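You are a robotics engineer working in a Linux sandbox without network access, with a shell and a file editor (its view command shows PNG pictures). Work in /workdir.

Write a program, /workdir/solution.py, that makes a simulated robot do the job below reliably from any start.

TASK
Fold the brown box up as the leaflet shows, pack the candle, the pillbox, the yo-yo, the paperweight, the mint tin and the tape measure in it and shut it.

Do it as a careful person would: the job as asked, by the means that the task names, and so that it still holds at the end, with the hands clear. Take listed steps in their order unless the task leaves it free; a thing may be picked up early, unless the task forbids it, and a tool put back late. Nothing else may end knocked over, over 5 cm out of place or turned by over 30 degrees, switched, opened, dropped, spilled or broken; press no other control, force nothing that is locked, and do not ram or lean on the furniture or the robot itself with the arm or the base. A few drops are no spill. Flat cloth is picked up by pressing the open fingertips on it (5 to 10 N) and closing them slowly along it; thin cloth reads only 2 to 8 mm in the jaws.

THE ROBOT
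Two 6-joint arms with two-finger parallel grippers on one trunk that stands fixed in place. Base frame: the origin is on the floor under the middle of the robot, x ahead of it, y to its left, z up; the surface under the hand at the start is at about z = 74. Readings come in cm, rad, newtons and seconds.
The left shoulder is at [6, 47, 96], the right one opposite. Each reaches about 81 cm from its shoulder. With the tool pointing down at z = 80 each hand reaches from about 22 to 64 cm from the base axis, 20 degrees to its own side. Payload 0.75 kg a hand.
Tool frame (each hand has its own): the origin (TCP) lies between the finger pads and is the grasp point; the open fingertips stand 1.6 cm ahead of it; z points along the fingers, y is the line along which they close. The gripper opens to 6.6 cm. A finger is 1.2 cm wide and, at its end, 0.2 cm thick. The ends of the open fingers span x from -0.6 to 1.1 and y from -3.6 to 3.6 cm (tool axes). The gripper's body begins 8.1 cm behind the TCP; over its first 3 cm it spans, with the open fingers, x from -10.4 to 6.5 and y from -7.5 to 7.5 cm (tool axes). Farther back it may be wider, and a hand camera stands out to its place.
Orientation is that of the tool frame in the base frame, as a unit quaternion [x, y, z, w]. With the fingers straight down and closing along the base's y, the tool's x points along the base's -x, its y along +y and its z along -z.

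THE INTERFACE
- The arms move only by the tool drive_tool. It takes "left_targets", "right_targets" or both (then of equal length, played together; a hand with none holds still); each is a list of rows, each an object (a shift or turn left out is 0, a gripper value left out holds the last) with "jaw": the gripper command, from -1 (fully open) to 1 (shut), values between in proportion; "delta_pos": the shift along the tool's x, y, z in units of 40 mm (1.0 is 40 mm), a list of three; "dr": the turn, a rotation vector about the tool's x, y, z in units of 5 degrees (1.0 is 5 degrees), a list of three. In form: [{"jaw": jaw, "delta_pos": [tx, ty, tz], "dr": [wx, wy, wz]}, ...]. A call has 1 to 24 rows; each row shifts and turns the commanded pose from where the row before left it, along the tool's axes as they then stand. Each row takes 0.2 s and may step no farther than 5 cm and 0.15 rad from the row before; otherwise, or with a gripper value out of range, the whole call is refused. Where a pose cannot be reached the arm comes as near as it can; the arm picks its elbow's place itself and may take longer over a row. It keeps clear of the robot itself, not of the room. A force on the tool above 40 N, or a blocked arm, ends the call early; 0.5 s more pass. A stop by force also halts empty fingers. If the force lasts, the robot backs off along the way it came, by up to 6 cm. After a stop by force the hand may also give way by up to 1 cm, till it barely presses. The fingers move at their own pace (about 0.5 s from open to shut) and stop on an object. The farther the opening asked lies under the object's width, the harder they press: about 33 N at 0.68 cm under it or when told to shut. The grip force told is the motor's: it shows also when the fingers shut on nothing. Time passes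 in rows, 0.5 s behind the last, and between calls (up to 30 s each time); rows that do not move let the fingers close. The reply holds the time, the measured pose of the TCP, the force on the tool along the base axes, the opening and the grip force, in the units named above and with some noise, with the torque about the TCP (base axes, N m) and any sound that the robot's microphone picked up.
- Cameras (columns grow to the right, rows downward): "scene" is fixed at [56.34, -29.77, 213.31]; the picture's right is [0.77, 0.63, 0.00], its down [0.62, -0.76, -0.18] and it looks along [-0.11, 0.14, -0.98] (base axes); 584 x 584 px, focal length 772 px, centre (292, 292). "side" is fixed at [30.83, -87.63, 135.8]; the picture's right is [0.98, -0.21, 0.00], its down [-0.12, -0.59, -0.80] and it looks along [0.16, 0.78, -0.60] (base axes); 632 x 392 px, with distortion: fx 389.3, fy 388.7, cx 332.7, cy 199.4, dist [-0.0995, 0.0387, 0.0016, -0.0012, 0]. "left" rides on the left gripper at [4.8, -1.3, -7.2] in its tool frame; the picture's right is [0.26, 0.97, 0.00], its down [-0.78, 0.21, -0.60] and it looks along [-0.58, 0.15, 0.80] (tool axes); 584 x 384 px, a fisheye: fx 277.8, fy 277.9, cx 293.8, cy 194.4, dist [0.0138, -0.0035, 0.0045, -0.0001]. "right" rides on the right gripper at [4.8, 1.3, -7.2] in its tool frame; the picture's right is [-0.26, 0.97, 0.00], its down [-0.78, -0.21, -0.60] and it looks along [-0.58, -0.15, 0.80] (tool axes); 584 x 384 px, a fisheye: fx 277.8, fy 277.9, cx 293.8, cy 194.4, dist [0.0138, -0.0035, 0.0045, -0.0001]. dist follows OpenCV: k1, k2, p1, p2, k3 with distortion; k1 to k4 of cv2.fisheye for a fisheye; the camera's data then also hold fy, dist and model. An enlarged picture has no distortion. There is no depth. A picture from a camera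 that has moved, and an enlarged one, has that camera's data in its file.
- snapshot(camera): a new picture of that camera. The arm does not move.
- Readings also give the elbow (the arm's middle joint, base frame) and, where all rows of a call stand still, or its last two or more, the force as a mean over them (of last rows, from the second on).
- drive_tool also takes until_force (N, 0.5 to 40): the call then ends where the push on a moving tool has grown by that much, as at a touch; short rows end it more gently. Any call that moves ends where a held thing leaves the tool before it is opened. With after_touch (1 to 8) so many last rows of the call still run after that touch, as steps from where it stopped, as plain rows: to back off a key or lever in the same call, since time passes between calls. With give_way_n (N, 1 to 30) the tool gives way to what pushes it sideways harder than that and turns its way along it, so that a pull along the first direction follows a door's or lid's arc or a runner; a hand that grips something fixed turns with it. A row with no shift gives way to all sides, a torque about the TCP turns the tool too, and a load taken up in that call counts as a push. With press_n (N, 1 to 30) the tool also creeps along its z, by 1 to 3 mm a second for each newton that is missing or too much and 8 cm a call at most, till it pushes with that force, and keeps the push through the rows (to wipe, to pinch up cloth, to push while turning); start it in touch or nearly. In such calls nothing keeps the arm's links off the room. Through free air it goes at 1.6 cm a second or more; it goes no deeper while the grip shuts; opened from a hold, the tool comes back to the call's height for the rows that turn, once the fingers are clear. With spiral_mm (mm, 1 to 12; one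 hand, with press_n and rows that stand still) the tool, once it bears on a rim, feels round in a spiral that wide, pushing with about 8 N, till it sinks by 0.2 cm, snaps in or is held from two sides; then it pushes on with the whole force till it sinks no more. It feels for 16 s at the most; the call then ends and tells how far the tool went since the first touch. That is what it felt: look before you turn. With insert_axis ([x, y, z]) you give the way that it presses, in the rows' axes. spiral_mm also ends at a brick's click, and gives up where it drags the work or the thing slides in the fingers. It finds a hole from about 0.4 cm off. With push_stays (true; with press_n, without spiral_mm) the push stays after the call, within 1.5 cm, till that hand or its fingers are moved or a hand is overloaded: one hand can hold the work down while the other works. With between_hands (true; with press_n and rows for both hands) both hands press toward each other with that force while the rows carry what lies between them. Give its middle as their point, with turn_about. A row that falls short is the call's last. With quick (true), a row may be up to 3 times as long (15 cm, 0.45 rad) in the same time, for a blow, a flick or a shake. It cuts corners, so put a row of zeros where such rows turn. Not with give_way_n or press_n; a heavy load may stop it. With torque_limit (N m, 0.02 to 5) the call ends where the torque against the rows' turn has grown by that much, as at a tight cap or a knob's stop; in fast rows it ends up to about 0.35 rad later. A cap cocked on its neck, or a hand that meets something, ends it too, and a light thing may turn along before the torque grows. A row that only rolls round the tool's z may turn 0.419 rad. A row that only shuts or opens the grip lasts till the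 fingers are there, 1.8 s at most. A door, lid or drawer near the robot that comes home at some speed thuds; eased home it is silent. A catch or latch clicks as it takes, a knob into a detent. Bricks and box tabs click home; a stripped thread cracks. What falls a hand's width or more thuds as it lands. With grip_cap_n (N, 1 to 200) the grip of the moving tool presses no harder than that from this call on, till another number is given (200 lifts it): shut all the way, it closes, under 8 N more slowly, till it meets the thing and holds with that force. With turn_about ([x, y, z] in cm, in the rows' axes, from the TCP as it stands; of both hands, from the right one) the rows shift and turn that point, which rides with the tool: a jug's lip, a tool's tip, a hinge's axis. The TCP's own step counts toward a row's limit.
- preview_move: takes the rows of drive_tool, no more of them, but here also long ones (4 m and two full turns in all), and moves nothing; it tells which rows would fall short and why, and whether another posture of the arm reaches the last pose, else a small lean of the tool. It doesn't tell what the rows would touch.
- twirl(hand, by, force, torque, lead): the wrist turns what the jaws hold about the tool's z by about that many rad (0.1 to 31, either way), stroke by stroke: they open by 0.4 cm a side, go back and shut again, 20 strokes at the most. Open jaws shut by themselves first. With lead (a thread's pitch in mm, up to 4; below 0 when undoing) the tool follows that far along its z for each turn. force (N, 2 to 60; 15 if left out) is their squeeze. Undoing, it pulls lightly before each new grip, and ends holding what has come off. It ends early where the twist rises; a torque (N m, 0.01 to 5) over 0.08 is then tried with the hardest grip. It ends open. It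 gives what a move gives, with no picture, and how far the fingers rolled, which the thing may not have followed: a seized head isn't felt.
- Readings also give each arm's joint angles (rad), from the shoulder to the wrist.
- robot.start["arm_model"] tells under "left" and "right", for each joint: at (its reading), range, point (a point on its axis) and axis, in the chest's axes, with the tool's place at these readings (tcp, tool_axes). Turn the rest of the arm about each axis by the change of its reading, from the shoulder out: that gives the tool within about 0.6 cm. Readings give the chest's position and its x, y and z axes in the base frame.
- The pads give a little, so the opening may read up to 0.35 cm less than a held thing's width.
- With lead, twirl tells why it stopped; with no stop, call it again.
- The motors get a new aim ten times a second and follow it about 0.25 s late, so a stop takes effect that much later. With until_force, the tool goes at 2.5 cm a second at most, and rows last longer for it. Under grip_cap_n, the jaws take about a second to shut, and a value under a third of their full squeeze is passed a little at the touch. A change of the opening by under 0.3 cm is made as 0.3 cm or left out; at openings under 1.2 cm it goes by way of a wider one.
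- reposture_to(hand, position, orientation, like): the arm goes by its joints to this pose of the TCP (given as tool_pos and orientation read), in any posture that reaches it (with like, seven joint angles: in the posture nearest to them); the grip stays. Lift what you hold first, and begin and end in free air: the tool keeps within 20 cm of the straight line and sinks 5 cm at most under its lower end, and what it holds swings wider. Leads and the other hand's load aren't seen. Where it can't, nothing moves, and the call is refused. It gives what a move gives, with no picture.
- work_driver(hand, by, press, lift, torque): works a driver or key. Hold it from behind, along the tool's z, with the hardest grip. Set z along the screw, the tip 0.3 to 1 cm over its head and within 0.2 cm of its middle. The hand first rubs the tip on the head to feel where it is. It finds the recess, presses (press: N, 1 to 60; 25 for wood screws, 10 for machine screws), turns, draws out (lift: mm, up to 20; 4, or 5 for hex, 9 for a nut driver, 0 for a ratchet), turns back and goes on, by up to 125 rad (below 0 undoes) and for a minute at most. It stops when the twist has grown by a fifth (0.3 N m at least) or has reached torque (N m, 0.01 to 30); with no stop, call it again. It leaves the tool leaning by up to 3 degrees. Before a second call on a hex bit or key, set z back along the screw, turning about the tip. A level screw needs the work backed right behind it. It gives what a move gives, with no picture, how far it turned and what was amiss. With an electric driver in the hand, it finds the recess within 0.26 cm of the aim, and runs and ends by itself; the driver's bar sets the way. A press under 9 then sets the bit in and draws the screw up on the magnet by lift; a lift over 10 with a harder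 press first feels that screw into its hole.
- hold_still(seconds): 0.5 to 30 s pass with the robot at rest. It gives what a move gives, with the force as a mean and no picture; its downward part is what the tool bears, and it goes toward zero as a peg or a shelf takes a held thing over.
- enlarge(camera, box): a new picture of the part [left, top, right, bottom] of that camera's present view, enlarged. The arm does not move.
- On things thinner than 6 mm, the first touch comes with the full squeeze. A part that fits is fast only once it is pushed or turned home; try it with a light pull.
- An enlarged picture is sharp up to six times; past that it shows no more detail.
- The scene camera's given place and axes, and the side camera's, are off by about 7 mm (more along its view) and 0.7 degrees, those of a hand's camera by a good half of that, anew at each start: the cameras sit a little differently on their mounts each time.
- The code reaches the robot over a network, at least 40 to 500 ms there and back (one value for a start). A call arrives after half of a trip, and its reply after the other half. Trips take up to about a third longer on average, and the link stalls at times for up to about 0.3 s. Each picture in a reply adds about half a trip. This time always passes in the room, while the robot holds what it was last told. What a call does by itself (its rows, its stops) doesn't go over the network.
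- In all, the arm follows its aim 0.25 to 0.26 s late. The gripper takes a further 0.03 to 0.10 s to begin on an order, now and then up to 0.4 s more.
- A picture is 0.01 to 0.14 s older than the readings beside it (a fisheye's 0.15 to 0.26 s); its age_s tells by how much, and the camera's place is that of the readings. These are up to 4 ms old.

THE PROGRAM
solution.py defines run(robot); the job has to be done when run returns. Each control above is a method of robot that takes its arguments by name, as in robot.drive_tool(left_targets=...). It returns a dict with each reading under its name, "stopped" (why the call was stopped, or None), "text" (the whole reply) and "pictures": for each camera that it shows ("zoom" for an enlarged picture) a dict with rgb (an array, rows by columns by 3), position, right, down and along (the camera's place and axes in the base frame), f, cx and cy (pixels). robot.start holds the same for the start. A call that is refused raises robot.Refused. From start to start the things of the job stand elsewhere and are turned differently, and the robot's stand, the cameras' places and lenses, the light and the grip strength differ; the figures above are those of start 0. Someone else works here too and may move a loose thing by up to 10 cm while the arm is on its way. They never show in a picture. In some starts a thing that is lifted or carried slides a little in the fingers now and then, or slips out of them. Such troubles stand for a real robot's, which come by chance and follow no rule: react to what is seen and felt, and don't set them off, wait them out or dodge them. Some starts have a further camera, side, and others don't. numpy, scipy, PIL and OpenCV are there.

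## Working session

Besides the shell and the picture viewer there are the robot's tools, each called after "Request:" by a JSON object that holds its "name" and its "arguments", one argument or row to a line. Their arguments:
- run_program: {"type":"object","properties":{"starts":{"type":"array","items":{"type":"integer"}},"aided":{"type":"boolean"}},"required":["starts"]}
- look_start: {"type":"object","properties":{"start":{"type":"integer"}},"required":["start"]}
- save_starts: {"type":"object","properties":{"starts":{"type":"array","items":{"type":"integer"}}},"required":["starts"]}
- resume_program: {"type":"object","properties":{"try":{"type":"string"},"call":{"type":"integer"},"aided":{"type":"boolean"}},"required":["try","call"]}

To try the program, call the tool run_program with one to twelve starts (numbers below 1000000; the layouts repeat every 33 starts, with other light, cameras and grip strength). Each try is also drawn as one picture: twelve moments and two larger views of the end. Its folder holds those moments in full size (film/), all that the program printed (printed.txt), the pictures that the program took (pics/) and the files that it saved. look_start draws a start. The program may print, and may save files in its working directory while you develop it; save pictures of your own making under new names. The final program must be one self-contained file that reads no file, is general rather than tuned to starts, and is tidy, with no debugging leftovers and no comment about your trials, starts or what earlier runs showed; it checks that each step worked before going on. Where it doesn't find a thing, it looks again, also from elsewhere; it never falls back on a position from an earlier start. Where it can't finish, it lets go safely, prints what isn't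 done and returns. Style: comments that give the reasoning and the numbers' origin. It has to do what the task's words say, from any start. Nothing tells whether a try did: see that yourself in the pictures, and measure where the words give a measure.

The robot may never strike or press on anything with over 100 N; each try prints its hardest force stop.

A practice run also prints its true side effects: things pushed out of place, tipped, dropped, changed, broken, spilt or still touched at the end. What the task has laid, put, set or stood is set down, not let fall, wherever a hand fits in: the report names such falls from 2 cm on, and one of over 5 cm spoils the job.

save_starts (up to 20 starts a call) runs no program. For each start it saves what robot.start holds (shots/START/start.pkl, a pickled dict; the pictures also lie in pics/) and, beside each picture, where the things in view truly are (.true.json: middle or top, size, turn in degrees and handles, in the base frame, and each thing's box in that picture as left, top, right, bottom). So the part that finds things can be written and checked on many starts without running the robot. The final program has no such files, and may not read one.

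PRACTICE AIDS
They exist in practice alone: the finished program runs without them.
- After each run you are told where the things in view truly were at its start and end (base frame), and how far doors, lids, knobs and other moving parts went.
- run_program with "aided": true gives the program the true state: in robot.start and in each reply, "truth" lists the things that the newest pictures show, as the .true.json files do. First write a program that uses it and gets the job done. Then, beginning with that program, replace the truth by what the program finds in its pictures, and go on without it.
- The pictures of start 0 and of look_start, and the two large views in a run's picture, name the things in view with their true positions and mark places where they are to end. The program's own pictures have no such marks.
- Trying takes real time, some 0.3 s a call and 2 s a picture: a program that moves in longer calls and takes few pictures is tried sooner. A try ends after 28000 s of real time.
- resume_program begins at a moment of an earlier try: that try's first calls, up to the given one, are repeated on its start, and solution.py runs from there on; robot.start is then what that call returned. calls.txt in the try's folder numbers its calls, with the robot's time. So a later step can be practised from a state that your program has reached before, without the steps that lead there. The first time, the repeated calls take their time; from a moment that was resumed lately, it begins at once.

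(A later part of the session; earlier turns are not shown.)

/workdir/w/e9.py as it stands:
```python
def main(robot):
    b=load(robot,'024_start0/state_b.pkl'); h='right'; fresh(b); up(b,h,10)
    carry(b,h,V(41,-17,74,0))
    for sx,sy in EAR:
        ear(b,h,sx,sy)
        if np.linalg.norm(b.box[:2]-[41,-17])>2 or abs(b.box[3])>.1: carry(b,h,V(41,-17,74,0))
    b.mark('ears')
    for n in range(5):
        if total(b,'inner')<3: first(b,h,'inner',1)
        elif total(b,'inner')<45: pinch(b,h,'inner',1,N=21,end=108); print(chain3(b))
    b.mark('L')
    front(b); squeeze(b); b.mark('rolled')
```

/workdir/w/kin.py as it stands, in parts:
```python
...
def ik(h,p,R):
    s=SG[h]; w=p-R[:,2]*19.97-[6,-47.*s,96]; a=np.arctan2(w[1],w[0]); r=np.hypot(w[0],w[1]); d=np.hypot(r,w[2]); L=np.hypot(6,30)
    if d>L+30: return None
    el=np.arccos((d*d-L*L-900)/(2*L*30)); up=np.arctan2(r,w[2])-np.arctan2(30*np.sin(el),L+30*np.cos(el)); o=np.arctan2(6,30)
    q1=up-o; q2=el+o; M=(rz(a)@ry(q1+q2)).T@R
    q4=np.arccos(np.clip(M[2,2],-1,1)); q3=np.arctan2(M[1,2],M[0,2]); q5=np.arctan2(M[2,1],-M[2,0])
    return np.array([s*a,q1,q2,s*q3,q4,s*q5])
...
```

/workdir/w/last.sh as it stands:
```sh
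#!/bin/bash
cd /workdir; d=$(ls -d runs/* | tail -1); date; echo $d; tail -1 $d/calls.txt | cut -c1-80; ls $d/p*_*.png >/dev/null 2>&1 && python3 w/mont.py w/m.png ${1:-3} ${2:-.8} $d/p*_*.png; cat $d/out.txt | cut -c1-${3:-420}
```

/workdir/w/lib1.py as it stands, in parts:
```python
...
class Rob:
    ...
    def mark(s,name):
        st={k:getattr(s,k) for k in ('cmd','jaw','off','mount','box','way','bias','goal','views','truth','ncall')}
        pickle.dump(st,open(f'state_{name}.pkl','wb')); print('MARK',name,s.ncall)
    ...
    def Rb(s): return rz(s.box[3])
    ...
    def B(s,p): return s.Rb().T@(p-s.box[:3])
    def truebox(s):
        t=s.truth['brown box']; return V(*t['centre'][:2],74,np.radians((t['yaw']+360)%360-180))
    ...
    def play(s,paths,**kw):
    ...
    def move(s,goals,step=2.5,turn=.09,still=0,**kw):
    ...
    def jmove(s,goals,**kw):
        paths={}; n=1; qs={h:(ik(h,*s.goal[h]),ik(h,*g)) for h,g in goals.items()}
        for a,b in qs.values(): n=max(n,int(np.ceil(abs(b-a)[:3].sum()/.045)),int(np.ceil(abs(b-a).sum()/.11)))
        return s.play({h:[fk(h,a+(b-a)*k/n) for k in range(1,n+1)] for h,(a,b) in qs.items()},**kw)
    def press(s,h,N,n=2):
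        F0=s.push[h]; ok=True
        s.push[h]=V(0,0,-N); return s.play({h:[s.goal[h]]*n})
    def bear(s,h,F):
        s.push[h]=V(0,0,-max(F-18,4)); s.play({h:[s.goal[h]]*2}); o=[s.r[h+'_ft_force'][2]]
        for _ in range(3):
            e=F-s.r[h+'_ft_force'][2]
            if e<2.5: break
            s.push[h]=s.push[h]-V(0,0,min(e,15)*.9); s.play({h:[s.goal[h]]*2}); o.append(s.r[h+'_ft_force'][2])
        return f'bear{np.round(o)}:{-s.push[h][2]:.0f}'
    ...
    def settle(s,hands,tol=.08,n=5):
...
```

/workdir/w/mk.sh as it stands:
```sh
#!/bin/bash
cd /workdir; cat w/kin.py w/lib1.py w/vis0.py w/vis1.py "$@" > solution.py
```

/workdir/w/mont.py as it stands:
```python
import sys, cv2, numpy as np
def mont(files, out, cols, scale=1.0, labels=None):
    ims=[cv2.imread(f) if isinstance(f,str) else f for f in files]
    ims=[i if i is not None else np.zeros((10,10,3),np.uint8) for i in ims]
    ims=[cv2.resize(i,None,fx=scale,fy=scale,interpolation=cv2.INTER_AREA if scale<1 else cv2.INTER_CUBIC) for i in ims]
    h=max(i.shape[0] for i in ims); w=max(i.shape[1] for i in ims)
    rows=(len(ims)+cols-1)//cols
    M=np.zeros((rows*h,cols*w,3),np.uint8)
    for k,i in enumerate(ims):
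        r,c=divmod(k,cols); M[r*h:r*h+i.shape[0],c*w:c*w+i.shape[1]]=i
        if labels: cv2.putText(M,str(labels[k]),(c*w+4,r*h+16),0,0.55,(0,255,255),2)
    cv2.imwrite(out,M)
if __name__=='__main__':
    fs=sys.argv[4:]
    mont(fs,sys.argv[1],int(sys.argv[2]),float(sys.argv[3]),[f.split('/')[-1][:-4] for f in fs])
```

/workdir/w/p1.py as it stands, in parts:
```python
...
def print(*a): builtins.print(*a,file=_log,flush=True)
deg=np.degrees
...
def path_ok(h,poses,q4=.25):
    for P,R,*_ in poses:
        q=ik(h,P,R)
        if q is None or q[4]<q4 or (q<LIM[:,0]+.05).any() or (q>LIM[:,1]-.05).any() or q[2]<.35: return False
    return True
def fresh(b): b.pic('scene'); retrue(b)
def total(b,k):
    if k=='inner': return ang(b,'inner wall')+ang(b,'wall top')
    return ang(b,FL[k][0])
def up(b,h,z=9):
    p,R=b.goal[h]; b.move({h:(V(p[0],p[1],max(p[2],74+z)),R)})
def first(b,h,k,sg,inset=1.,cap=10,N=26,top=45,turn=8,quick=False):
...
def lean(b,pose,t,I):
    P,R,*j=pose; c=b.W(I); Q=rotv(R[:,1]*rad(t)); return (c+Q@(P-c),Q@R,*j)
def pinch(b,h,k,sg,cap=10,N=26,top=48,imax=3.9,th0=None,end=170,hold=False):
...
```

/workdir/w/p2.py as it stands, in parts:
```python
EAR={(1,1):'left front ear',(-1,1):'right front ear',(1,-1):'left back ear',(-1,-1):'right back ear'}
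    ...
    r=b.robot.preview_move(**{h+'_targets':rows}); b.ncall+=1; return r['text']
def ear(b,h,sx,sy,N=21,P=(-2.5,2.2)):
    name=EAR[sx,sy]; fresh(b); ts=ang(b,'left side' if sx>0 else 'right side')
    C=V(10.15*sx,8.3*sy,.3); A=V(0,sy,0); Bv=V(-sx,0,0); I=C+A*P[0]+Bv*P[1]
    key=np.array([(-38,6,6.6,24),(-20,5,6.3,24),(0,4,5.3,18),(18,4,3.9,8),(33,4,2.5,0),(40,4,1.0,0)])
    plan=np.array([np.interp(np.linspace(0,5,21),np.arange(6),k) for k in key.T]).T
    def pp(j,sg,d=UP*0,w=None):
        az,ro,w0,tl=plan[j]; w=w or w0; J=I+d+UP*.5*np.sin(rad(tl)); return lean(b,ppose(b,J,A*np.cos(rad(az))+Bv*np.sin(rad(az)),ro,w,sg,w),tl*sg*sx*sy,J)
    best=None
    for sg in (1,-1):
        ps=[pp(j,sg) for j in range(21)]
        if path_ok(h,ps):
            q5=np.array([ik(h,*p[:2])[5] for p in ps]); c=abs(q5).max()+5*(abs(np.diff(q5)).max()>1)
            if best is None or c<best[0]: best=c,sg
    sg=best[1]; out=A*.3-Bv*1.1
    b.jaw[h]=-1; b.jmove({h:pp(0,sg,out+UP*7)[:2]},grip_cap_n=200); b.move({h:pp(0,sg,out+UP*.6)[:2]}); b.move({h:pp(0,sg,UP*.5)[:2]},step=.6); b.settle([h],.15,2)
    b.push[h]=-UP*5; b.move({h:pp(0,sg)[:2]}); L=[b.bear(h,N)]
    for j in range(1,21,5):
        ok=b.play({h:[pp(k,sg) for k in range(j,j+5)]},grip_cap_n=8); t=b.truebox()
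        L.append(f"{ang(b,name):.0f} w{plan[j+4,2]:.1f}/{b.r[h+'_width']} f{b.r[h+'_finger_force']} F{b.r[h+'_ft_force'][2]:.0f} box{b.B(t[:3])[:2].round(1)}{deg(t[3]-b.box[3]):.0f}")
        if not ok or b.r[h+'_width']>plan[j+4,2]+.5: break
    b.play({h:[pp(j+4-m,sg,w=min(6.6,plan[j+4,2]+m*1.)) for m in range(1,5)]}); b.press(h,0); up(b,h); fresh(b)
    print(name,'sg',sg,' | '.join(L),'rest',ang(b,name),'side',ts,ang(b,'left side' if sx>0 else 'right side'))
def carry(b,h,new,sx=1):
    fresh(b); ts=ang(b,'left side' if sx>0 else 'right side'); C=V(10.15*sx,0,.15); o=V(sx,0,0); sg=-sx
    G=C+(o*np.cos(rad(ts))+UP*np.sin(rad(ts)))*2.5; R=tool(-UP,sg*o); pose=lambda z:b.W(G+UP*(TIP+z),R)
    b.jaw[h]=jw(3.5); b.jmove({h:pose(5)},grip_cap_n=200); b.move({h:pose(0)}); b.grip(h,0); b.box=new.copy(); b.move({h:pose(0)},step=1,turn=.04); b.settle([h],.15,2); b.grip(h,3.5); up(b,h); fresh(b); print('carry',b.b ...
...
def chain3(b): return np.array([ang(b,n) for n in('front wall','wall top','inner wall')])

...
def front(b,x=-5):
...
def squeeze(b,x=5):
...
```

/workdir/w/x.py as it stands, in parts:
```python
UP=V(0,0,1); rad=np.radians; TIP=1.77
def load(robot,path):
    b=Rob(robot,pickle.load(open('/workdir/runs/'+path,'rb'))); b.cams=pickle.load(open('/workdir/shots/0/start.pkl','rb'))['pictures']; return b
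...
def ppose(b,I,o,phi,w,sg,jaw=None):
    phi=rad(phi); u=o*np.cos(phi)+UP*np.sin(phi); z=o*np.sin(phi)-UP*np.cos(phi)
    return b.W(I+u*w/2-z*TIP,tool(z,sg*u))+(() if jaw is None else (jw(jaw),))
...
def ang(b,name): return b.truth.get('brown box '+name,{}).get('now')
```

```bash
cd /workdir; cat w/vis0.py w/vis1.py; ls runs/028_start0 runs/027_start0; cat runs/028_start0/out.txt; cat runs/027_start0/out.txt | cut -c1-400
```

```text
import cv2
from scipy.ndimage import map_coordinates
CARD=.3
# name: parent, hinge point, hinge axis, half outline
def _mirror(pts): return [(-x,y) for x,y in pts[::-1]]
def _sym(pts): return pts+_mirror(pts)
def make_panels():
    P={}
    P['floor']=(None,None,None,_sym([(10.15,-8.65),(10.15,8.65)]))
    P['front']=('floor',(0,8.65),(1,0),_sym([(10.2,8.65),(10.33,9.25),(10.33,13.2)]))
    P['top']=('front',(0,13.16),(1,0),_sym([(9.92,13.16),(9.92,13.83)]))
    P['inner']=('top',(0,13.83),(1,0),_sym([(9.92,13.83),(9.62,18.12),(7.37,18.12),(7.18,18.43),(4.08,18.43),(3.88,18.12)]))
    P['back']=('floor',(0,-8.65),(-1,0),_sym([(10.19,-13.3),(10.19,-8.65)]))
    P['lid']=('back',(0,-13.22),(-1,0),_sym([(9.83,-29.58),(9.83,-13.22)]))
    P['tuck']=('lid',(0,-29.5),(-1,0),_sym([(8.08,-33.24),(9.28,-29.5)]))
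    for s,t in((1,'+'),(-1,'-')):
        f=(lambda p:p) if s>0 else _mirror
        P['side'+t]=('floor',(10.15*s,0),(0,-s),f([(10.15,-8.43),(14.7,-8.43),(14.7,8.39),(10.15,8.39)]))
        P['fear'+t]=('side'+t,(0,8.3),(1,0),f([(10.52,8.3),(14.51,8.3),(14.51,12.2),(13.52,14.17),(10.52,14.17)]))
        P['bear'+t]=('side'+t,(0,-8.3),(-1,0),f([(10.52,-8.3),(10.52,-13.63),(13.52,-13.63),(14.51,-11.62),(14.51,-8.3)]))
        P['wing'+t]=('lid',(9.66*s,0),(0,-s),f([(9.66,-13.8),(9.66,-28.95),(13.45,-27.45),(13.45,-17.93),(12.47,-16.05),(11.52,-14.78),(10.61,-14.08)]))
    return P
PANELS=make_panels()
SLOTS=[[(3.83,7.73),(3.83,8.2),(7.47,8.2),(7.47,7.73)],[(-7.47,7.73),(-7.47,8.2),(-3.83,8.2),(-3.83,7.73)]]
def panel_frames(ang):
    F={}
    for n,(par,pt,ax,_) in PANELS.items():
        if par is None: F[n]=(np.eye(3),np.zeros(3)); continue
        c=np.array([*pt,CARD/2]); R=rotv(np.array([*ax,0.])*np.radians(ang.get(n,0.))); R0,t0=F[par]
        F[n]=(R0@R,t0+R0@(c-R@c))
    return F
def inside(poly,xy,margin=0):
    poly=np.asarray(poly); a=poly; b=np.roll(poly,-1,0); x=xy[:,None,0]; y=xy[:,None,1]
    c=((a[:,1]>y)!=(b[:,1]>y))&(x<(b[:,0]-a[:,0])*(y-a[:,1])/(b[:,1]-a[:,1]+1e-12)+a[:,0])
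    return c.sum(1)%2==1
def edge_samples(step=.4):
    out=[]
    for n,(par,pt,ax,poly) in PANELS.items():
        for pl in [poly]+(SLOTS if n=='floor' else []):
            pl=np.array(pl,float)
            for a,b in zip(pl,np.roll(pl,-1,0)):
                L=np.linalg.norm(b-a)
                if L<.4: continue
                t=(b-a)/L; nr=np.array([t[1],-t[0]]); k=max(1,int((L-.3)/step))
                for u in (np.arange(k)+.5)/k:
                    p=a+t*(.15+u*(L-.3))
                    joined=any(inside(PANELS[m][3],(p+nr*.06)[None])[0] for m in PANELS if m!=n)
                    out.append((n,p,t,nr,joined))
    return dict(panel=np.array([o[0] for o in out]),p=np.array([o[1] for o in out]),t=np.array([o[2] for o in out]),n=np.array([o[3] for o in out]),crease=np.array([o[4] for o in out]))
EDGES=edge_samples()
class Cam:
    def __init__(s,p):
        s.img=np.asarray(p['rgb']); s.pos=np.array(p['position'],float)
        u,_,v=np.linalg.svd(np.c_[p['right'],p['down'],p['along']]); s.R=u@v
        s.f=p['f']; s.fy=p.get('fy',s.f); s.cx=p['cx']; s.cy=p['cy']; s.model=p.get('model'); s.k=np.array(p.get('dist',[0]*5),float)
    def pix(s,X):
        x,y,z=X[...,0],X[...,1],X[...,2]
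        if s.model=='fisheye':
            r=np.hypot(x,y)+1e-9; t=np.arctan2(r,z); t2=t*t; k=s.k
            d=t*(1+t2*(k[0]+t2*(k[1]+t2*(k[2]+t2*k[3]))))/r; a,b=x*d,y*d
        else:
            z=np.maximum(z,1e-3); a,b=x/z,y/z
            if s.model:
                k=s.k; r2=np.minimum(a*a+b*b,2); d=1+r2*(k[0]+r2*(k[1]+r2*k[4]))
                a,b=a*d+2*k[2]*a*b+k[3]*(r2+2*a*a),b*d+k[2]*(r2+2*b*b)+2*k[3]*a*b
        return np.stack([s.f*a+s.cx-.5,s.fy*b+s.cy-.5],-1)
    def project(s,P,pos=None,R=None):
        return s.pix((np.asarray(P)-(s.pos if pos is None else pos))@(s.R if R is None else R))
    def ray(s,uv):
        uv=np.asarray(uv,float); a=(uv[...,0]+.5-s.cx)/s.f; b=(uv[...,1]+.5-s.cy)/s.fy
        if s.model=='fisheye':
            d=np.hypot(a,b)+1e-9; t=d.copy(); k=s.k
            for _ in range(6): t2=t*t; t=d/(1+t2*(k[0]+t2*(k[1]+t2*(k[2]+t2*k[3]))))
            return np.stack([np.sin(t)*a/d,np.sin(t)*b/d,np.cos(t)],-1)
        X=np.stack([a,b,np.ones_like(a)],-1)
        if s.model:
            for _ in range(8):
                e=(uv-s.pix(X))/[s.f,s.fy]; X[...,:2]+=e
        return X/np.linalg.norm(X,axis=-1,keepdims=True)
def fit_flat(cam,pos,R,dbg=None):
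    img=cam.img.astype(np.float32); B=cv2.GaussianBlur(img[...,0]-img[...,2],(0,0),.8); G=img.mean(2)
    dark=cv2.morphologyEx((cv2.GaussianBlur(G,(0,0),1)<55).astype(np.uint8),cv2.MORPH_OPEN,np.ones((7,7),np.uint8)); dark=cv2.dilate(dark,np.ones((9,9),np.uint8))
    m=~EDGES['crease']; P=np.c_[EDGES['p'][m],np.full(m.sum(),CARD)]; T=np.c_[EDGES['t'][m],np.zeros(m.sum())]; N=np.c_[EDGES['n'][m],np.zeros(m.sum())]
    h,w=B.shape; p0,R0=pos,R
    for rad in (40,40,30,20,14,9,6,4,3,3,3):
        uv=cam.project(P,pos,R); t=cam.project(P+T*.01,pos,R)-uv; t/=np.linalg.norm(t,axis=1)[:,None]; n=np.c_[-t[:,1],t[:,0]]
        n*=np.sign(((cam.project(P+N*.01,pos,R)-uv)*n).sum(1))[:,None]
        ok=(uv[:,0]>2)&(uv[:,0]<w-3)&(uv[:,1]>2)&(uv[:,1]<h-3)&(((P-pos)@R)[:,2]>0)
        ds=np.arange(-rad-1,rad+1.1,.5); S=(uv[:,None]+n[:,None]*ds[None,:,None]).astype(np.float32)
        pr=cv2.remap(B,S[...,0],S[...,1],cv2.INTER_LINEAR,borderMode=cv2.BORDER_REPLICATE); dk=cv2.remap(dark,S[...,0],S[...,1],cv2.INTER_NEAREST,borderValue=1)
        g=(pr[:,:-4]-pr[:,4:])*(dk[:,2:-2]==0); d=ds[2:-2]
        k=(np.minimum(g,25)*np.exp(-.5*(d/rad)**2)+g*.1).argmax(1); i=np.arange(len(k))
        ww=np.clip(g-g[i,k][:,None]*.5,0,None)*(abs(d[None]-d[k][:,None])<=2.5); off=(ww*d).sum(1)/(ww.sum(1)+1e-9); ok&=(g[i,k]>10)&(dk[i,k]==0)&(dk[i,k+4]==0)
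        tgt=uv+n*off[:,None]
        for _ in range(3):
            f=lambda x:((cam.project(P[ok],pos+x[:3],rotv(x[3:])@R)-tgt[ok])*n[ok]).sum(1)
            r=f(np.zeros(6)); J=np.array([(f(e*1e-4)-r)/1e-4 for e in np.eye(6)]).T; sg=max(.4,rad/6); W=1/(1+(r/sg)**2)/sg**2/4
            Pr=np.diag([1,1,1,200,200,200.]); H=J.T@(J*W[:,None])+Pr
            x=-np.linalg.solve(H,J.T@(W*r)+Pr@np.r_[pos-p0,logm(R@R0.T)]); pos=pos+x[:3]; R=rotv(x[3:])@R
    if dbg is not None:
        for u,o in zip(cam.project(P,pos,R),ok): cv2.circle(dbg,(int(u[0]*16),int(u[1]*16)),12,(0,255,0) if o else (0,0,255),-1,shift=4)
    return pos,R,(abs(r)<1).sum(),np.median(abs(r)),np.linalg.inv(H)
runs/027_start0:
calls.txt
film
film.png
out.txt
p21_w.png
p24_w.png
p27_w.png
pics
printed.txt
solution.py
state_L.pkl
state_ears.pkl
state_wall.pkl

runs/028_start0:
calls.txt
film
film.png
out.txt
pics
printed.txt
solution.py
  ! stops so far: 5, the hardest at 40 N
carry [ 41.48 -17.07  74.     0.02]
Traceback (most recent call last):
  File "solution.py", line 388, in run
    try: main(robot)
         ~~~~^^^^^^^
  File "solution.py", line 483, in main
    ear(b,h,sx,sy)
    ~~~^^^^^^^^^^^
  File "solution.py", line 410, in ear
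    sg=best[1]; out=A*.3-Bv*1.1
       ~~~~^^^
TypeError: 'NoneType' object is not subscriptable

  ! stops so far: 5, the hardest at 40 N
carry [ 41.58 -16.97  74.     0.  ]
left front ear sg 1 bear[ 6. 10. 16.]:18 | 9 w5.7/5.7 f0.1 F14 box[-0.1 -0.3]2 | 9 w4.2/5.18 f8.3 F16 box[ 4.9 -4.2]33 | 13 w2.7/5.07 f5.0 F15 box[ 8.5 -5.3]53 | 47 w1.0/4.14 f3.1 F15 box[ 9.8 -5.3]59 rest 27.5 side 83.3 83.4
right front ear sg 1 bear[10. 15.]:9 | 9 w5.7/5.62 f0.1 F15 box[ 0.2 -0.2]0 | 9 w4.2/5.44 f7.9 F17 box[-2.9 -3.3]-27 | 9 w2.7/5.33 f5.1 F17 box[-7.1 -4.6]-51 | 10 w1.0/5.33 f5.6 F16 box[-9.5 -4.8]-63 rest 2.2 side 85.9 86.3
left back ear sg -1 bear[ 8. 14.]:11 | 10 w5.7/5.74 f3.3 F12 box[0.5 0.4]-3 | 59 w4.2/4.33 f0.2 F11 box[2.  2.5]-16 | 91 w2.7/2.74 f0.0 F14 box[2.1 2.5]-16 | 120 w1.0/0.96 f0.0 F15 box[2.  2.5]-16 rest 60.5 side 83.4 73.4
right back ear sg -1 bear[11. 16.]:9 | 15 w5.7/5.59 f0.0 F16 box[0.2 0.1]0 | 15 w4.2/5.4 f10.2 F21 box[-3.2  3.5]27 | 15 w2.7/5.29 f5.1 F18 box[-7.   4.9]50 | 15 w1.0/5.14 f6.1 F18 box[-9.6  5.1]63 rest 2.3 side 86.3 86.4
MARK ears 611
  ! stopped in row 2 (right hand): the held thing left the tool; the commanded pose is now the measured one
STOP stopped in row 2 (right hand): the held thing left the tool; the commanded pose is now the measured one
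inner i1.5 tl0 bear[11. 17. 20.]:19 grip6 in(-1.46,0.31) out(4.64,0.28) box0.0 F21 f9.9 | 35/35 a22 w5.8/5.88 f9.6 | 64/56 a46 w5.3/4.92 f3.6 | end in(-0.70,0.53) out(2.75,4.04) box-0.2 F20 f3.6 max 55.9 rest 18.4
[-0.  18.5 -0.1]
STOP stopped in row 2 (right hand): the held thing left the tool; the commanded pose is now the measured one
inner i1.7 tl0 bear[10. 18. 18. 22.]:21 grip18 in(-1.69,0.27) out(4.30,0.20) box0.0 F22 f9.5 | 48/49 a22 w5.6/5.62 f8.9 | 78/76 a44 w4.9/4.85 f6.6 | end in(-1.36,0.49) out(2.14,3.85) box0.0 F26 f6.6 max 76.4 rest 28.8
[-0.  28.7  0.1]
  ! stops so far: 6, the hardest at 40 N
  ! stopped in row 6 (right hand): the force on the tool passed its limit at 40 N (the readings are from after the stop); the commanded pose is now the measured one
STOP stopped in row 6 (right hand): the force on the tool passed its limit at 40 N (the readings are from after the stop); the commanded pose is now the measured one
inner i2.0 tl0 bear[ 7. 18. 19. 20.]:23 grip29 in(-1.94,0.30) out(3.91,0.29) box0.0 F21 f9.8 | 58/58 a20 w5.3/5.22 f6.9 | 88/82 a40 w4.4/4.29 f6.8 | 117/106 a48 w2.7/2.92 f8.0 | 147/106 a48 w1.1/2.04 f16.8 | end in(-0.41,1.00) out(0.94,2.54) box-0.1 F3 f16.8 max 106.5 rest 52.8
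[-0.  51.5  1.3]
inner i3.2 tl0 bear[10. 16. 20.]:20 grip61 in(-3.02,0.30) out(2.57,1.40) box0.0 F21 f0.0 | 83/90 a26 w5.3/4.4 f0.0 | 112/113 a40 w3.7/3.29 f0.1 | 142/138 a44 w2.0/1.66 f0.4 | 147/143 a44 w1.8/1.37 f0.0 | end in(-2.57,0.47) out(-1.60,1.44) box0.0 F19 f0.0 max 143.4 rest 77.3
[-0.  75.8  1.5]
MARK L 680
wall i0.9 bear[10. 17. 18. 22.]:23 | 24/[  3. 116.   2.] a19 w5.5/4.88 f2.3 | 48/[  0. 120.   3.] a40 w5.2/4.22 f0.0 | 53/[  3. 120.   4.] a44 w5.1/4.22 f0.1 rest [ 0.  75.8  1.5] {'-front ear': 1.2, 'wall top': 75.8, 'inner wall': 1.5, '-side': 86.2, '+front ear': 44.9, '-back ear': 2.3, '+side': 72.9, '+back ear': 60.2, '-lid wing': 93.7, '+lid wing': 85.6, 'lid flap': 92.9}
wall i0.9 bear[10. 19. 20.]:17 | 24/[-0. 83.  1.] a19 w5.5/4.7 f0.0 | 48/[ -0. 101.   3.] a40 w5.2/4.25 f0.1 | 53/[ -0. 104.   3.] a44 w5.1/4.25 f0.0 rest [ 0.  75.8  1.5] {'-front ear': 1.2, 'wall top': 75.8, 'inner wall': 1.5, '-side': 86.2, '+front ear': 44.9, '-back ear': 2.3, '+side': 72.9, '+back ear': 60.2, '-lid wing': 93.7, '+lid wing': 85.6, 'lid flap': 92.9}
wall i0.9 bear[ 9. 17. 20.]:20 | 24/[-0. 83.  1.] a19 w5.5/4.66 f0.1 | 48/[ -0. 102.   3.] a40 w5.2/4.14 f0.0 | 53/[ -0. 105.   3.] a44 w5.1/4.14 f0.1 rest [ 0.  75.8  1.5] {'-front ear': 1.2, 'wall top': 75.8, 'inner wall': 1.5, '-side': 86.2, '+front ear': 44.9, '-back ear': 2.3, '+side': 72.8, '+back ear': 60.2, '-lid wing': 93.7, '+lid wing': 85.6, 'lid flap': 92.9}
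MARK wall 733
```

View /workdir/start0/pics/000_scene.png

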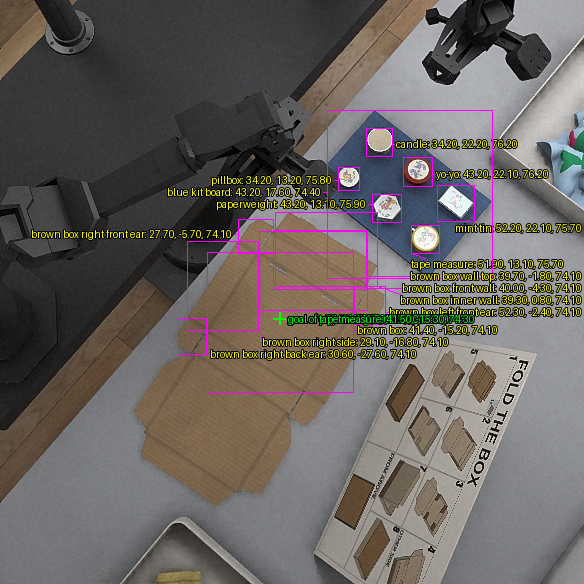

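```bash
cd /workdir; python3 - <<'E'
s=open('w/p2.py').read()
a=s.index("def ear(");b=s.index("def carry(")
s=s[:a]+'''def ear(b,h,sx,sy,N=21,P=(-2.5,2.2),L0=24):
    name=EAR[sx,sy]; fresh(b); sn='left side' if sx>0 else 'right side'; ts=ang(b,sn)
    C=V(10.15*sx,8.3*sy,.3); A=V(0,sy,0); Bv=V(-sx,0,0); I=C+A*P[0]+Bv*P[1]
    key=np.array([(-38,6,6.6,1),(-20,5,6.3,1),(0,4,5.3,.75),(18,4,3.9,.33),(33,4,2.5,0),(40,4,1.0,0)])
    plan=np.array([np.interp(np.linspace(0,5,21),np.arange(6),k) for k in key.T]).T
    def pp(j,sg,d=UP*0,w=None):
        az,ro,w0,tl=plan[j]; tl=tl*Ln; w=w or w0; J=I+d+UP*.5*np.sin(rad(tl)); return lean(b,ppose(b,J,A*np.cos(rad(az))+Bv*np.sin(rad(az)),ro,w,sg,w),tl*sg*sx*sy,J)
    best=None
    for Ln in range(L0,-1,-4):
        for sg in (1,-1):
            ps=[pp(j,sg) for j in range(21)]
            if path_ok(h,ps):
                q5=np.array([ik(h,*p[:2])[5] for p in ps]); c=abs(q5).max()+5*(abs(np.diff(q5)).max()>1)
                if best is None or c<best[0]: best=c,sg
        if best: break
    sg=best[1]; out=A*.3-Bv*1.1
    print('zdir',b.Rb().T@pp(0,sg)[1][:,2],'xdir',b.Rb().T@pp(0,sg)[1][:,0])
    b.jaw[h]=-1; b.jmove({h:pp(0,sg,out+UP*7)[:2]},grip_cap_n=200); b.move({h:pp(0,sg,out+UP*.6)[:2]}); b.move({h:pp(0,sg,UP*.5)[:2]},step=.6); b.settle([h],.15,2)
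    b.push[h]=-UP*5; b.move({h:pp(0,sg)[:2]}); L=[b.bear(h,N)]
    for j in range(1,21,4):
        ok=b.play({h:[pp(k,sg) for k in range(j,j+4)]},grip_cap_n=8); t=b.truebox()
        L.append(f"{ang(b,name):.0f} s{ang(b,sn):.0f} w{plan[j+3,2]:.1f}/{b.r[h+'_width']} f{b.r[h+'_finger_force']} F{b.r[h+'_ft_force'][2]:.0f} box{b.B(t[:3])[:2].round(1)}{deg(t[3]-b.box[3]):.0f}")
        if not ok or b.r[h+'_width']>plan[j+3,2]+.5: break
    b.play({h:[pp(j+3-m,sg,w=min(6.6,plan[j+3,2]+m*1.)) for m in range(1,5)]}); b.press(h,0); up(b,h); fresh(b)
    print(name,'sg',sg,'lean',Ln,' | '.join(L),'rest',ang(b,name),'side',ts,ang(b,sn))
'''+s[b:]
open('w/p2.py','w').write(s)
open('w/e9.py','w').write('''def main(robot):
    b=load(robot,'024_start0/state_b.pkl'); h='right'; fresh(b); up(b,h,10)
    for sx,sy in ((1,1),(1,-1),(-1,1),(-1,-1)):
        tgt=V(37 if sx>0 else 43,-18,74,0)
        if np.linalg.norm(b.box[:2]-tgt[:2])>2 or abs(b.box[3])>.1: carry(b,h,tgt)
        ear(b,h,sx,sy)
    b.mark('ears')
''')
E
w/mk.sh w/x.py w/p1.py w/p2.py w/e9.py
```

```text
(no output)
```

Request:
{"name": "resume_program", "arguments": {
  "try": "024_start0",
  "call": 529,
  "aided": true
}}

```text
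start 0: the program ran to its end; ended at 895 s after 103 calls; force stops 0; side effects: none; picture: runs/029_start0/film.png
truly, at the start (base frame, cm): brown box middle [41.4, -15.2, 74.1], turned -172.0 degrees; candle middle [34.2, 22.2, 76.2], turned -90.0 degrees; brown box inside top [41.5, -15.3, 74.3], turned -172.0 degrees; pillbox middle [34.2, 13.2, 75.8], turned -90.0 degrees; yo-yo middle [43.2, 22.1, 76.2], turned -90.0 degrees; paperweight middle [43.2, 13.1, 75.9], turned -90.0 degrees; mint tin middle [52.2, 22.1, 75.7], turned -90.0 degrees; tape measure middle [51.9, 13.1, 75.7], turned -90.0 degrees; blue kit board middle [43.2, 17.6, 74.4], turned -90.0 degrees; brown box right front ear middle [27.7, -5.7, 74.1], turned to -0.0 degrees (shut 90.0, open 0.0); brown box wall top middle [39.7, -1.8, 74.1], turned to -0.0 degrees (shut 90.0, open 0.0); brown box front wall middle [40.0, -4.3, 74.1], turned to -0.0 degrees (shut 90.0, open 0.0); brown box inner wall middle [39.3, 0.8, 74.1], turned to 0.0 degrees (shut 90.0, open 0.0); brown box right side middle [29.1, -16.8, 74.1], turned to 0.0 degrees (shut 90.0, open 0.0); brown box left front ear middle [52.3, -2.4, 74.1], turned to -0.0 degrees (shut 90.0, open 0.0); brown box right back ear middle [30.6, -27.6, 74.1], turned to 0.0 degrees (shut 90.0, open 0.0)
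truly, at the end (base frame, cm): brown box middle [43.6, -17.8, 74.2], turned -178.0 degrees; candle middle [34.2, 22.2, 76.2], turned -90.0 degrees; brown box inside top [43.6, -17.9, 74.3], turned -178.0 degrees; pillbox middle [34.2, 13.2, 75.8], turned -90.0 degrees; yo-yo middle [43.2, 22.1, 76.2], turned -90.0 degrees; paperweight middle [43.2, 13.1, 75.9], turned -90.0 degrees; mint tin middle [52.2, 22.1, 75.7], turned -90.0 degrees; tape measure middle [51.9, 13.1, 75.7], turned -90.0 degrees; brown box right back ear middle [35.7, -27.3, 76.7], turned to 66.3 degrees (shut 90.0, open 0.0); brown box right side middle [33.1, -18.1, 76.4], turned to 81.6 degrees (shut 90.0, open 0.0); brown box back wall middle [43.9, -28.7, 74.2], turned to -0.0 degrees (shut 90.0, open 0.0); brown box left back ear middle [52.0, -27.0, 76.6], turned to 62.0 degrees (shut 90.0, open 0.0); brown box right lid wing middle [34.6, -39.7, 75.9], turned to 93.8 degrees (shut 90.0, open 0.0); brown box lid middle [44.2, -39.1, 74.1], turned to 0.0 degrees (shut 90.0, open 0.0); brown box right front ear middle [35.4, -8.5, 76.8], turned to 66.2 degrees (shut 90.0, open 0.0); brown box left side middle [54.0, -17.4, 76.4], turned to 83.5 degrees (shut 90.0, open 0.0)
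truly, parts that move: brown box right front ear turns from 90 (shut) to 0 (open) degrees: -0 at the start, -12.2 to 134 on the way, 66.2 at the end; brown box wall top turns from 90 (shut) to 0 (open) degrees: -0 at the start, -0 to 7 on the way, 6.8 at the end; brown box front wall turns from 90 (shut) to 0 (open) degrees: -0 at the start, -0 to 0.1 on the way, 0 at the end; brown box inner wall turns from 90 (shut) to 0 (open) degrees: 0 at the start, -1.2 to 0 on the way, -1.2 at the end; brown box right side turns from 90 (shut) to 0 (open) degrees: 0 at the start, 0 to 85.7 on the way, 81.6 at the end; brown box left front ear turns from 90 (shut) to 0 (open) degrees: -0 at the start, -12.8 to 127.8 on the way, 64.6 at the end; brown box right back ear turns from 90 (shut) to 0 (open) degrees: 0 at the start, -12.4 to 132.5 on the way, 66.3 at the end; brown box lid flap turns from 90 (shut) to 0 (open) degrees: 92.9 at the start, 92.9 to 92.9 on the way, 92.9 at the end
```

```bash
cd /workdir; w/last.sh 3 .8 520
```

```text
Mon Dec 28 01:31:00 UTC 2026
runs/029_start0
632 895.3 s snapshot
  ! stops so far: 5, the hardest at 40 N
carry [ 37.48 -18.07  74.     0.  ]
zdir [-0.26  0.33 -0.91] xdir [-0.75  0.53  0.4 ]
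left front ear sg 1 lean 24 bear[ 4. 13. 18. 20.]:27 | 18 s67 w6.3/6.55 f0.0 F20 box[-0.1  0.1]1 | 52 s68 w5.3/5.37 f0.7 F21 box[ 0. -0.]1 | 82 s72 w3.9/3.96 f0.0 F23 box[0.  0.1]1 | 108 s73 w2.5/2.48 f0.1 F24 box[0.  0.1]2 | 128 s71 w1.0/1.04 f0.0 F21 box[0.  0.1]2 rest 69.0 side 83.3 70.5
zdir [-0.26 -0.33 -0.91] xdir [-0.75 -0.53  0.4 ]
left back ear sg -1 lean 24 bear[ 5. 13. 20.]:24 | 19 s66 w6.3/6.25 f0.1 F19 box[-0.2  0.6]0 | 50 s66 w5.3/5.48 f0.0 F19 box[-0.2  0.6]0 | 80 s70 w3.9/3.92 f0.1 F19 box[-0.2  0.6]0 | 104 s72 w2.5/2.52 f0.0 F19 box[-0.2  0.5]0 | 126 s71 w1.0/1.07 f0.0 F18 box[-0.2  0.5]0 rest 62.2 side 70.5 70.8
carry [ 44.08 -18.07  74.     0.02]
zdir [ 0.21  0.29 -0.93] xdir [-0.76 -0.55 -0.34]
right front ear sg 1 lean 20 bear[10. 17. 18. 18.]:20 | 14 s78 w6.3/6.55 f0.1 F17 box[0.3 0.1]0 | 56 s79 w5.3/5.4 f0.4 F19 box[0.3 0.1]0 | 87 s80 w3.9/4.14 f2.8 F21 box[0.3 0.2]-1 | 112 s80 w2.5/2.63 f2.8 F20 box[0.3 0.3]-1 | 134 s80 w1.0/1.15 f0.9 F19 box[0.3 0.4]-1 rest 66.6 side 85.6 78.5
zdir [ 0.26 -0.33 -0.91] xdir [-0.75  0.53 -0.4 ]
right back ear sg -1 lean 24 bear[14. 17. 22.]:14 | 14 s78 w6.3/6.51 f0.1 F19 box[0.2 0.1]0 | 55 s79 w5.3/5.33 f0.0 F13 box[0.2 0.1]1 | 84 s82 w3.9/4.03 f0.2 F10 box[ 0.1 -0.1]1 | 110 s82 w2.5/2.55 f0.2 F12 box[ 0.1 -0.2]1 | 132 s82 w1.0/0.96 f0.1 F15 box[ 0.1 -0.3]1 rest 66.3 side 78.5 81.6
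MARK ears 632
```

```bash
cd /workdir
cat > w/e9.py <<'E'
def main(robot):
    b=load(robot,'029_start0/state_ears.pkl'); h='right'; fresh(b); up(b,h,10)
    carry(b,h,V(40,-16,74,0))
    for n in range(5):
        if total(b,'inner')<3: first(b,h,'inner',1)
        elif total(b,'inner')<45: pinch(b,h,'inner',1,N=21,end=108); print(chain3(b))
    b.mark('L')
    front(b); squeeze(b); b.mark('rolled')
E
w/mk.sh w/x.py w/p1.py w/p2.py w/e9.py
```

```text
(no output)
```

Request:
{"name": "resume_program", "arguments": {
  "try": "029_start0",
  "call": 632,
  "aided": true
}}

```text
start 0: the program ran to its end; ended at 1067 s after 132 calls; force stops 0; side effects: none; picture: runs/030_start0/film.png
truly, at the start (base frame, cm): brown box middle [41.4, -15.2, 74.1], turned -172.0 degrees; candle middle [34.2, 22.2, 76.2], turned -90.0 degrees; brown box inside top [41.5, -15.3, 74.3], turned -172.0 degrees; pillbox middle [34.2, 13.2, 75.8], turned -90.0 degrees; yo-yo middle [43.2, 22.1, 76.2], turned -90.0 degrees; paperweight middle [43.2, 13.1, 75.9], turned -90.0 degrees; mint tin middle [52.2, 22.1, 75.7], turned -90.0 degrees; tape measure middle [51.9, 13.1, 75.7], turned -90.0 degrees; blue kit board middle [43.2, 17.6, 74.4], turned -90.0 degrees; brown box right front ear middle [27.7, -5.7, 74.1], turned to -0.0 degrees (shut 90.0, open 0.0); brown box wall top middle [39.7, -1.8, 74.1], turned to -0.0 degrees (shut 90.0, open 0.0); brown box front wall middle [40.0, -4.3, 74.1], turned to -0.0 degrees (shut 90.0, open 0.0); brown box inner wall middle [39.3, 0.8, 74.1], turned to 0.0 degrees (shut 90.0, open 0.0); brown box right side middle [29.1, -16.8, 74.1], turned to 0.0 degrees (shut 90.0, open 0.0); brown box left front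 ear middle [52.3, -2.4, 74.1], turned to -0.0 degrees (shut 90.0, open 0.0); brown box right back ear middle [30.6, -27.6, 74.1], turned to 0.0 degrees (shut 90.0, open 0.0)
truly, at the end (base frame, cm): brown box middle [40.2, -20.7, 74.2], turned -180.0 degrees; candle middle [34.2, 22.2, 76.2], turned -90.0 degrees; brown box inside top [40.2, -20.9, 74.3], turned -180.0 degrees; pillbox middle [34.2, 13.2, 75.8], turned -90.0 degrees; yo-yo middle [43.2, 22.1, 76.2], turned -90.0 degrees; paperweight middle [43.2, 13.1, 75.9], turned -90.0 degrees; mint tin middle [52.2, 22.1, 75.7], turned -90.0 degrees; tape measure middle [51.9, 13.1, 75.7], turned -90.0 degrees; brown box left front ear middle [48.4, -10.6, 76.6], turned to 50.3 degrees (shut 90.0, open 0.0); brown box right front ear middle [32.3, -11.3, 76.8], turned to 66.5 degrees (shut 90.0, open 0.0); brown box inner wall middle [40.2, -6.0, 76.6], turned to 0.2 degrees (shut 90.0, open 0.0); brown box front wall middle [40.2, -9.8, 74.1], turned to 0.0 degrees (shut 90.0, open 0.0); brown box wall top middle [40.2, -7.4, 74.4], turned to 56.0 degrees (shut 90.0, open 0.0); brown box left side middle [50.6, -20.7, 76.4], turned to 83.6 degrees (shut 90.0, open 0.0); brown box right side middle [29.7, -20.8, 76.4], turned to 81.6 degrees (shut 90.0, open 0.0); brown box left back ear middle [48.4, -30.3, 76.6], turned to 61.2 degrees (shut 90.0, open 0.0)
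truly, parts that move: brown box right front ear turns from 90 (shut) to 0 (open) degrees: -0 at the start, -12.2 to 134 on the way, 66.5 at the end; brown box wall top turns from 90 (shut) to 0 (open) degrees: -0 at the start, -0 to 102.2 on the way, 56 at the end; brown box front wall turns from 90 (shut) to 0 (open) degrees: -0 at the start, -0.1 to 11.4 on the way, 0 at the end; brown box inner wall turns from 90 (shut) to 0 (open) degrees: 0 at the start, -1.2 to 11.7 on the way, 0.2 at the end; brown box right side turns from 90 (shut) to 0 (open) degrees: 0 at the start, 0 to 85.7 on the way, 81.6 at the end; brown box left front ear turns from 90 (shut) to 0 (open) degrees: -0 at the start, -12.8 to 127.8 on the way, 50.3 at the end; brown box right back ear turns from 90 (shut) to 0 (open) degrees: 0 at the start, -12.4 to 132.5 on the way, 65.1 at the end; brown box lid flap turns from 90 (shut) to 0 (open) degrees: 92.9 at the start, 92.9 to 92.9 on the way, 92.9 at the end
```

```bash
cd /workdir; w/last.sh 3 .8 420
```

```text
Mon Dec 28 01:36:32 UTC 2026
runs/030_start0
764 1067.1 s enlarge
  ! stops so far: 5, the hardest at 40 N
carry [ 40.18 -15.97  74.     0.  ]
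  ! stopped in row 6 (right hand): the held thing left the tool; the commanded pose is now the measured one
STOP stopped in row 6 (right hand): the held thing left the tool; the commanded pose is now the measured one
  ! stopped in row 1 (right hand): the held thing left the tool; the commanded pose is now the measured one
STOP stopped in row 1 (right hand): the held thing left the tool; the commanded pose is now the measured one
inner i1.5 tl0 bear[ 9. 16. 20.]:19 grip6 in(-1.37,0.36) out(4.59,0.32) box0.0 F20 f7.6 | 35/35 a22 w5.8/5.74 f8.3 | 64/52 a46 w5.3/4.55 f3.3 | end in(-0.60,0.61) out(2.55,3.89) box-0.6 F-1 f3.3 max 51.9 rest 17.8
[-0.  18.1 -0.3]
inner i1.7 tl0 bear[10. 16. 20.]:18 grip18 in(-1.57,0.36) out(4.31,0.33) box0.0 F20 f9.5 | 46/46 a21 w5.6/5.51 f8.4 | 75/62 a42 w5.0/4.33 f5.5 | 80/66 a46 w4.9/4.33 f9.6 | end in(-1.10,0.55) out(1.92,3.66) box-1.0 F15 f9.6 max 66.2 rest 26.7
[-0.  26.9 -0.2]
inner i1.9 tl0 bear[ 9. 16. 18. 20.]:22 grip27 in(-1.72,0.32) out(3.98,0.31) box0.0 F22 f9.0 | 55/54 a20 w5.4/5.29 f8.1 | 84/81 a40 w4.6/4.44 f7.3 | 108/79 a48 w3.3/3.96 f8.0 | end in(-1.32,0.51) out(1.33,3.46) box-1.1 F20 f8.0 max 78.89999999999999 rest 37.2
[-0.  36.5  0.7]
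inner i2.3 tl0 bear[12. 18. 17. 19.]:19 grip38 in(-2.30,0.32) out(3.57,0.59) box0.0 F20 f8.8 | 66/74 a21 w5.3/4.62 f3.4 | 94/103 a38 w4.2/3.37 f0.0 | 108/111 a46 w3.6/3.22 f0.1 | end in(-2.05,0.45) out(0.20,2.76) box0.1 F18 f0.1 max 110.9 rest 54.800000000000004
[-0.  53.6  1.2]
MARK L 713
pin R [0. 1. 0.]
[ 0.16 -0.04  0.11]
7.1,0.9 [7.2 1.5] [-0. 65.  2.] box [0.2 0.1] 0 tilt 26
5.6,1.0 [5.7 1.7] [ 1. 79.  4.] box [0.2 0.1] 0 tilt 29
5.2,1.3 [5.5 1.5] [ 3. 78.  4.] box [0.2 0.1] 0 tilt 31
4.8,2.2 [5.1 2.3] [ 6. 76.  4.] box [0.2 0.1] 0 tilt 34
4.1,3.4 [4.6 3.5] [ 8. 84.  4.] box [0.2 0.1] 0 tilt 37
3.0,4.3 [3.6 4.3] [ 8. 95.  6.] box [0.2 0.1] 0 tilt 40
1.8,5.0 [2.3 5.3] [ 11. 101.   7.] box [0.2 0.1] 0 tilt 40
0.5,5.3 [0.8 5.7] [-0. 80.  0.] box [0.2 0.1] 0 tilt 40
-0.9,5.2 [-0.9  5.8] [-0. 56.  0.] box [0.2 0.1] 0 tilt 41
-2.2,4.8 [-2.2  5.4] [-0. 56.  0.] box [0.2 0.1] 0 tilt 41
-2.7,4.2 [-2.7  4.9] [-0. 56.  0.] box [0.2 0.1] 0 tilt 40
-2.8,3.5 [-2.9  4.2] [-0. 56.  0.] box [0.2 0.1] 0 tilt 41
{'-front ear': 66.5, 'wall top': 56.0, '-side': 81.6, '+front ear': 64.0, '-back ear': 65.1, '+side': 83.5, '+back ear': 61.2, '-lid wing': 93.8, '+lid wing': 85.7, 'lid flap': 92.9}
MARK held 744
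free [ 0.  56.   0.2] [ 39.88 -20.77  74.     0.  ]
-3.4 3.6 5.0 0.2 [ 0.  56.   0.2]
-3.4 2.7 4.51 0.1 [-0.  56.   0.2]
-3 2.1 3.59 0.1 [-0.  56.   0.2]
-2.4 1.6 2.81 0.1 [-0.  56.   0.2]
-1.6 1.3 1.89 0.1 [-0.  56.   0.2]
-0.9 1.2 1.0 0.0 [-0.  56.   0.2]
grip 0.0 26.2 [-0.  56.   0.2]
open {'-front ear': 66.5, 'wall top': 56.0, '-side': 81.6, '+front ear': 50.3, '-back ear': 65.1, '+side': 83.6, '+back ear': 61.2, '-lid wing': 93.8, '+lid wing': 85.7, 'lid flap': 92.9}
{'-front ear': 66.5, 'wall top': 56.0, '-side': 81.6, '+front ear': 50.3, '-back ear': 65.1, '+side': 83.6, '+back ear': 61.2, '-lid wing': 93.8, '+lid wing': 85.7, 'lid flap': 92.9}
MARK rolled 764
```

View /workdir/w/m.png

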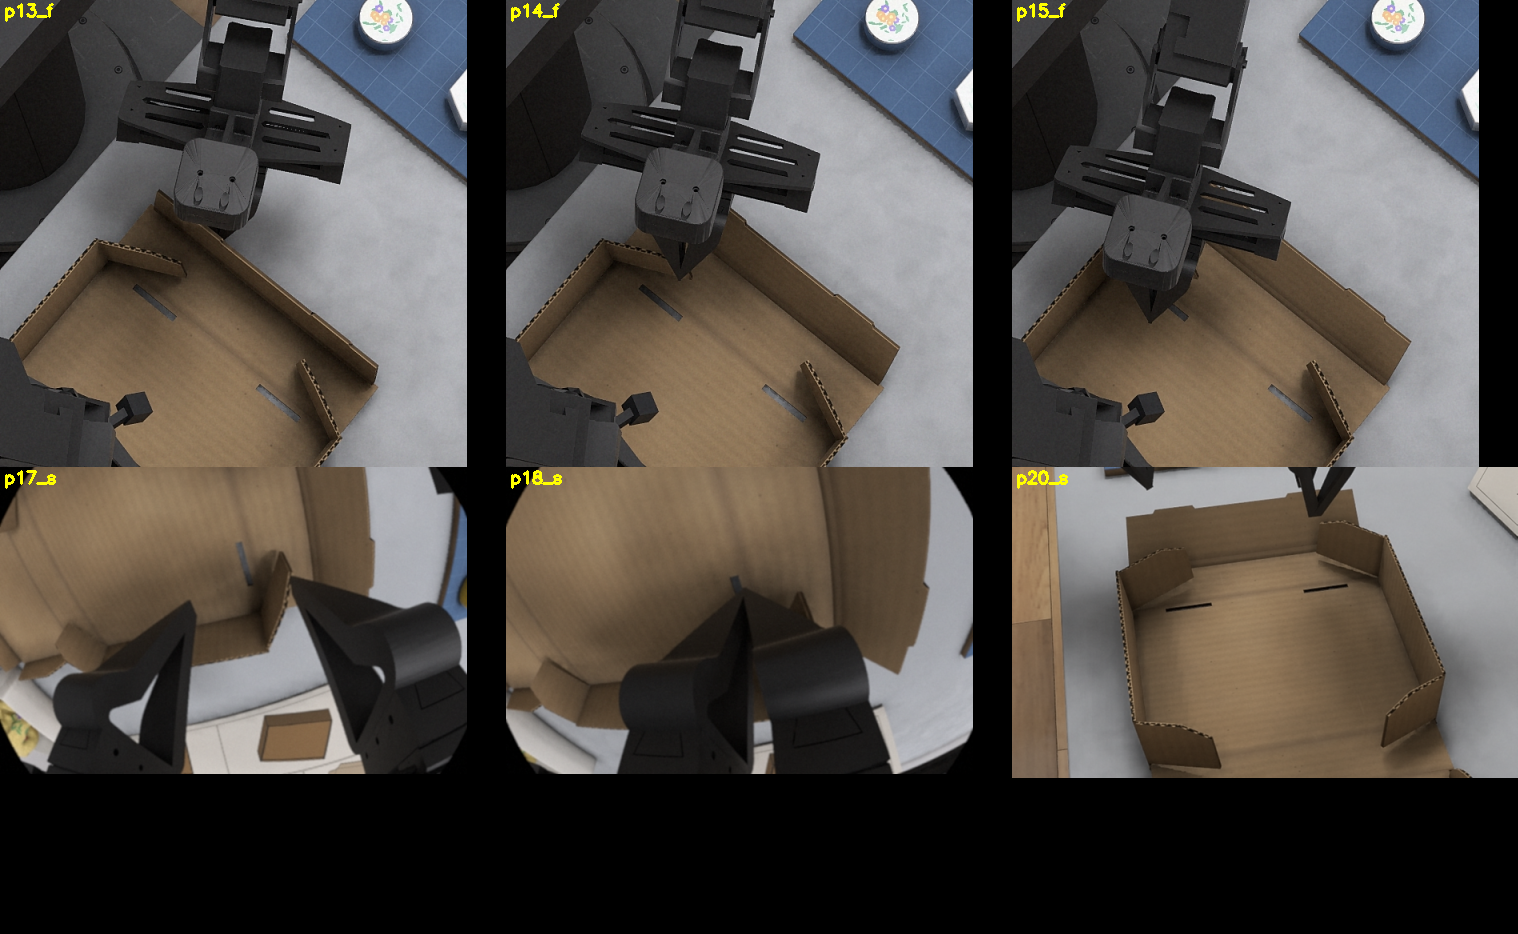

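```bash
cd /workdir; sed -n '/^72[0-9] /,/^75[0-2] /p' runs/030_start0/calls.txt | cut -c1-200; ls runs/030_start0/film runs/030_start0/pics | head -60
```

```text
720 1017.5 s drive_tool
721 1018.5 s drive_tool
722 1023.9 s drive_tool
723 1024.8 s drive_tool
724 1026.3 s drive_tool
725 1027.1 s drive_tool
726 1027.9 s drive_tool
727 1028.7 s drive_tool
728 1029.5 s drive_tool
729 1030.3 s drive_tool
730 1031.5 s drive_tool
731 1032.7 s drive_tool
732 1033.5 s drive_tool
733 1034.5 s drive_tool
734 1034.6 s enlarge
735 1035.7 s drive_tool
736 1037.0 s drive_tool
737 1038.0 s drive_tool
738 1039.1 s drive_tool
739 1039.2 s enlarge
740 1040.3 s drive_tool
741 1041.3 s drive_tool
742 1042.3 s drive_tool
743 1043.3 s drive_tool
744 1043.4 s enlarge
745 1044.5 s drive_tool
746 1045.9 s drive_tool
747 1046.0 s snapshot
748 1051.5 s drive_tool
749 1052.7 s drive_tool
750 1053.5 s drive_tool
runs/030_start0/film:
00_757s.png
01_840s.png
02_884s.png
03_895s.png
04_913s.png
05_942s.png
06_943s.png
07_964s.png
08_986s.png
09_1006s.png
10_1046s.png
11_1067s.png

runs/030_start0/pics:
691_scene.json
691_scene.png
692_scene.json
692_scene.png
694_scene.json
694_scene.png
704_scene.json
704_scene.png
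705_scene.json
705_scene.png
721_scene.json
721_scene.png
722_scene.json
722_scene.png
738_scene.json
738_scene.png
739_scene.json
739_scene.png
756_scene.json
756_scene.png
757_scene.json
757_scene.png
772_scene.json
772_scene.png
773_scene.json
773_scene.png
793_zoom.json
793_zoom.png
798_zoom.json
798_zoom.png
803_zoom.json
803_zoom.png
806_scene.json
806_scene.png
810_right.json
810_right.png
819_right.json
819_right.png
822_scene.json
822_scene.png
823_zoom.json
823_zoom.png
```

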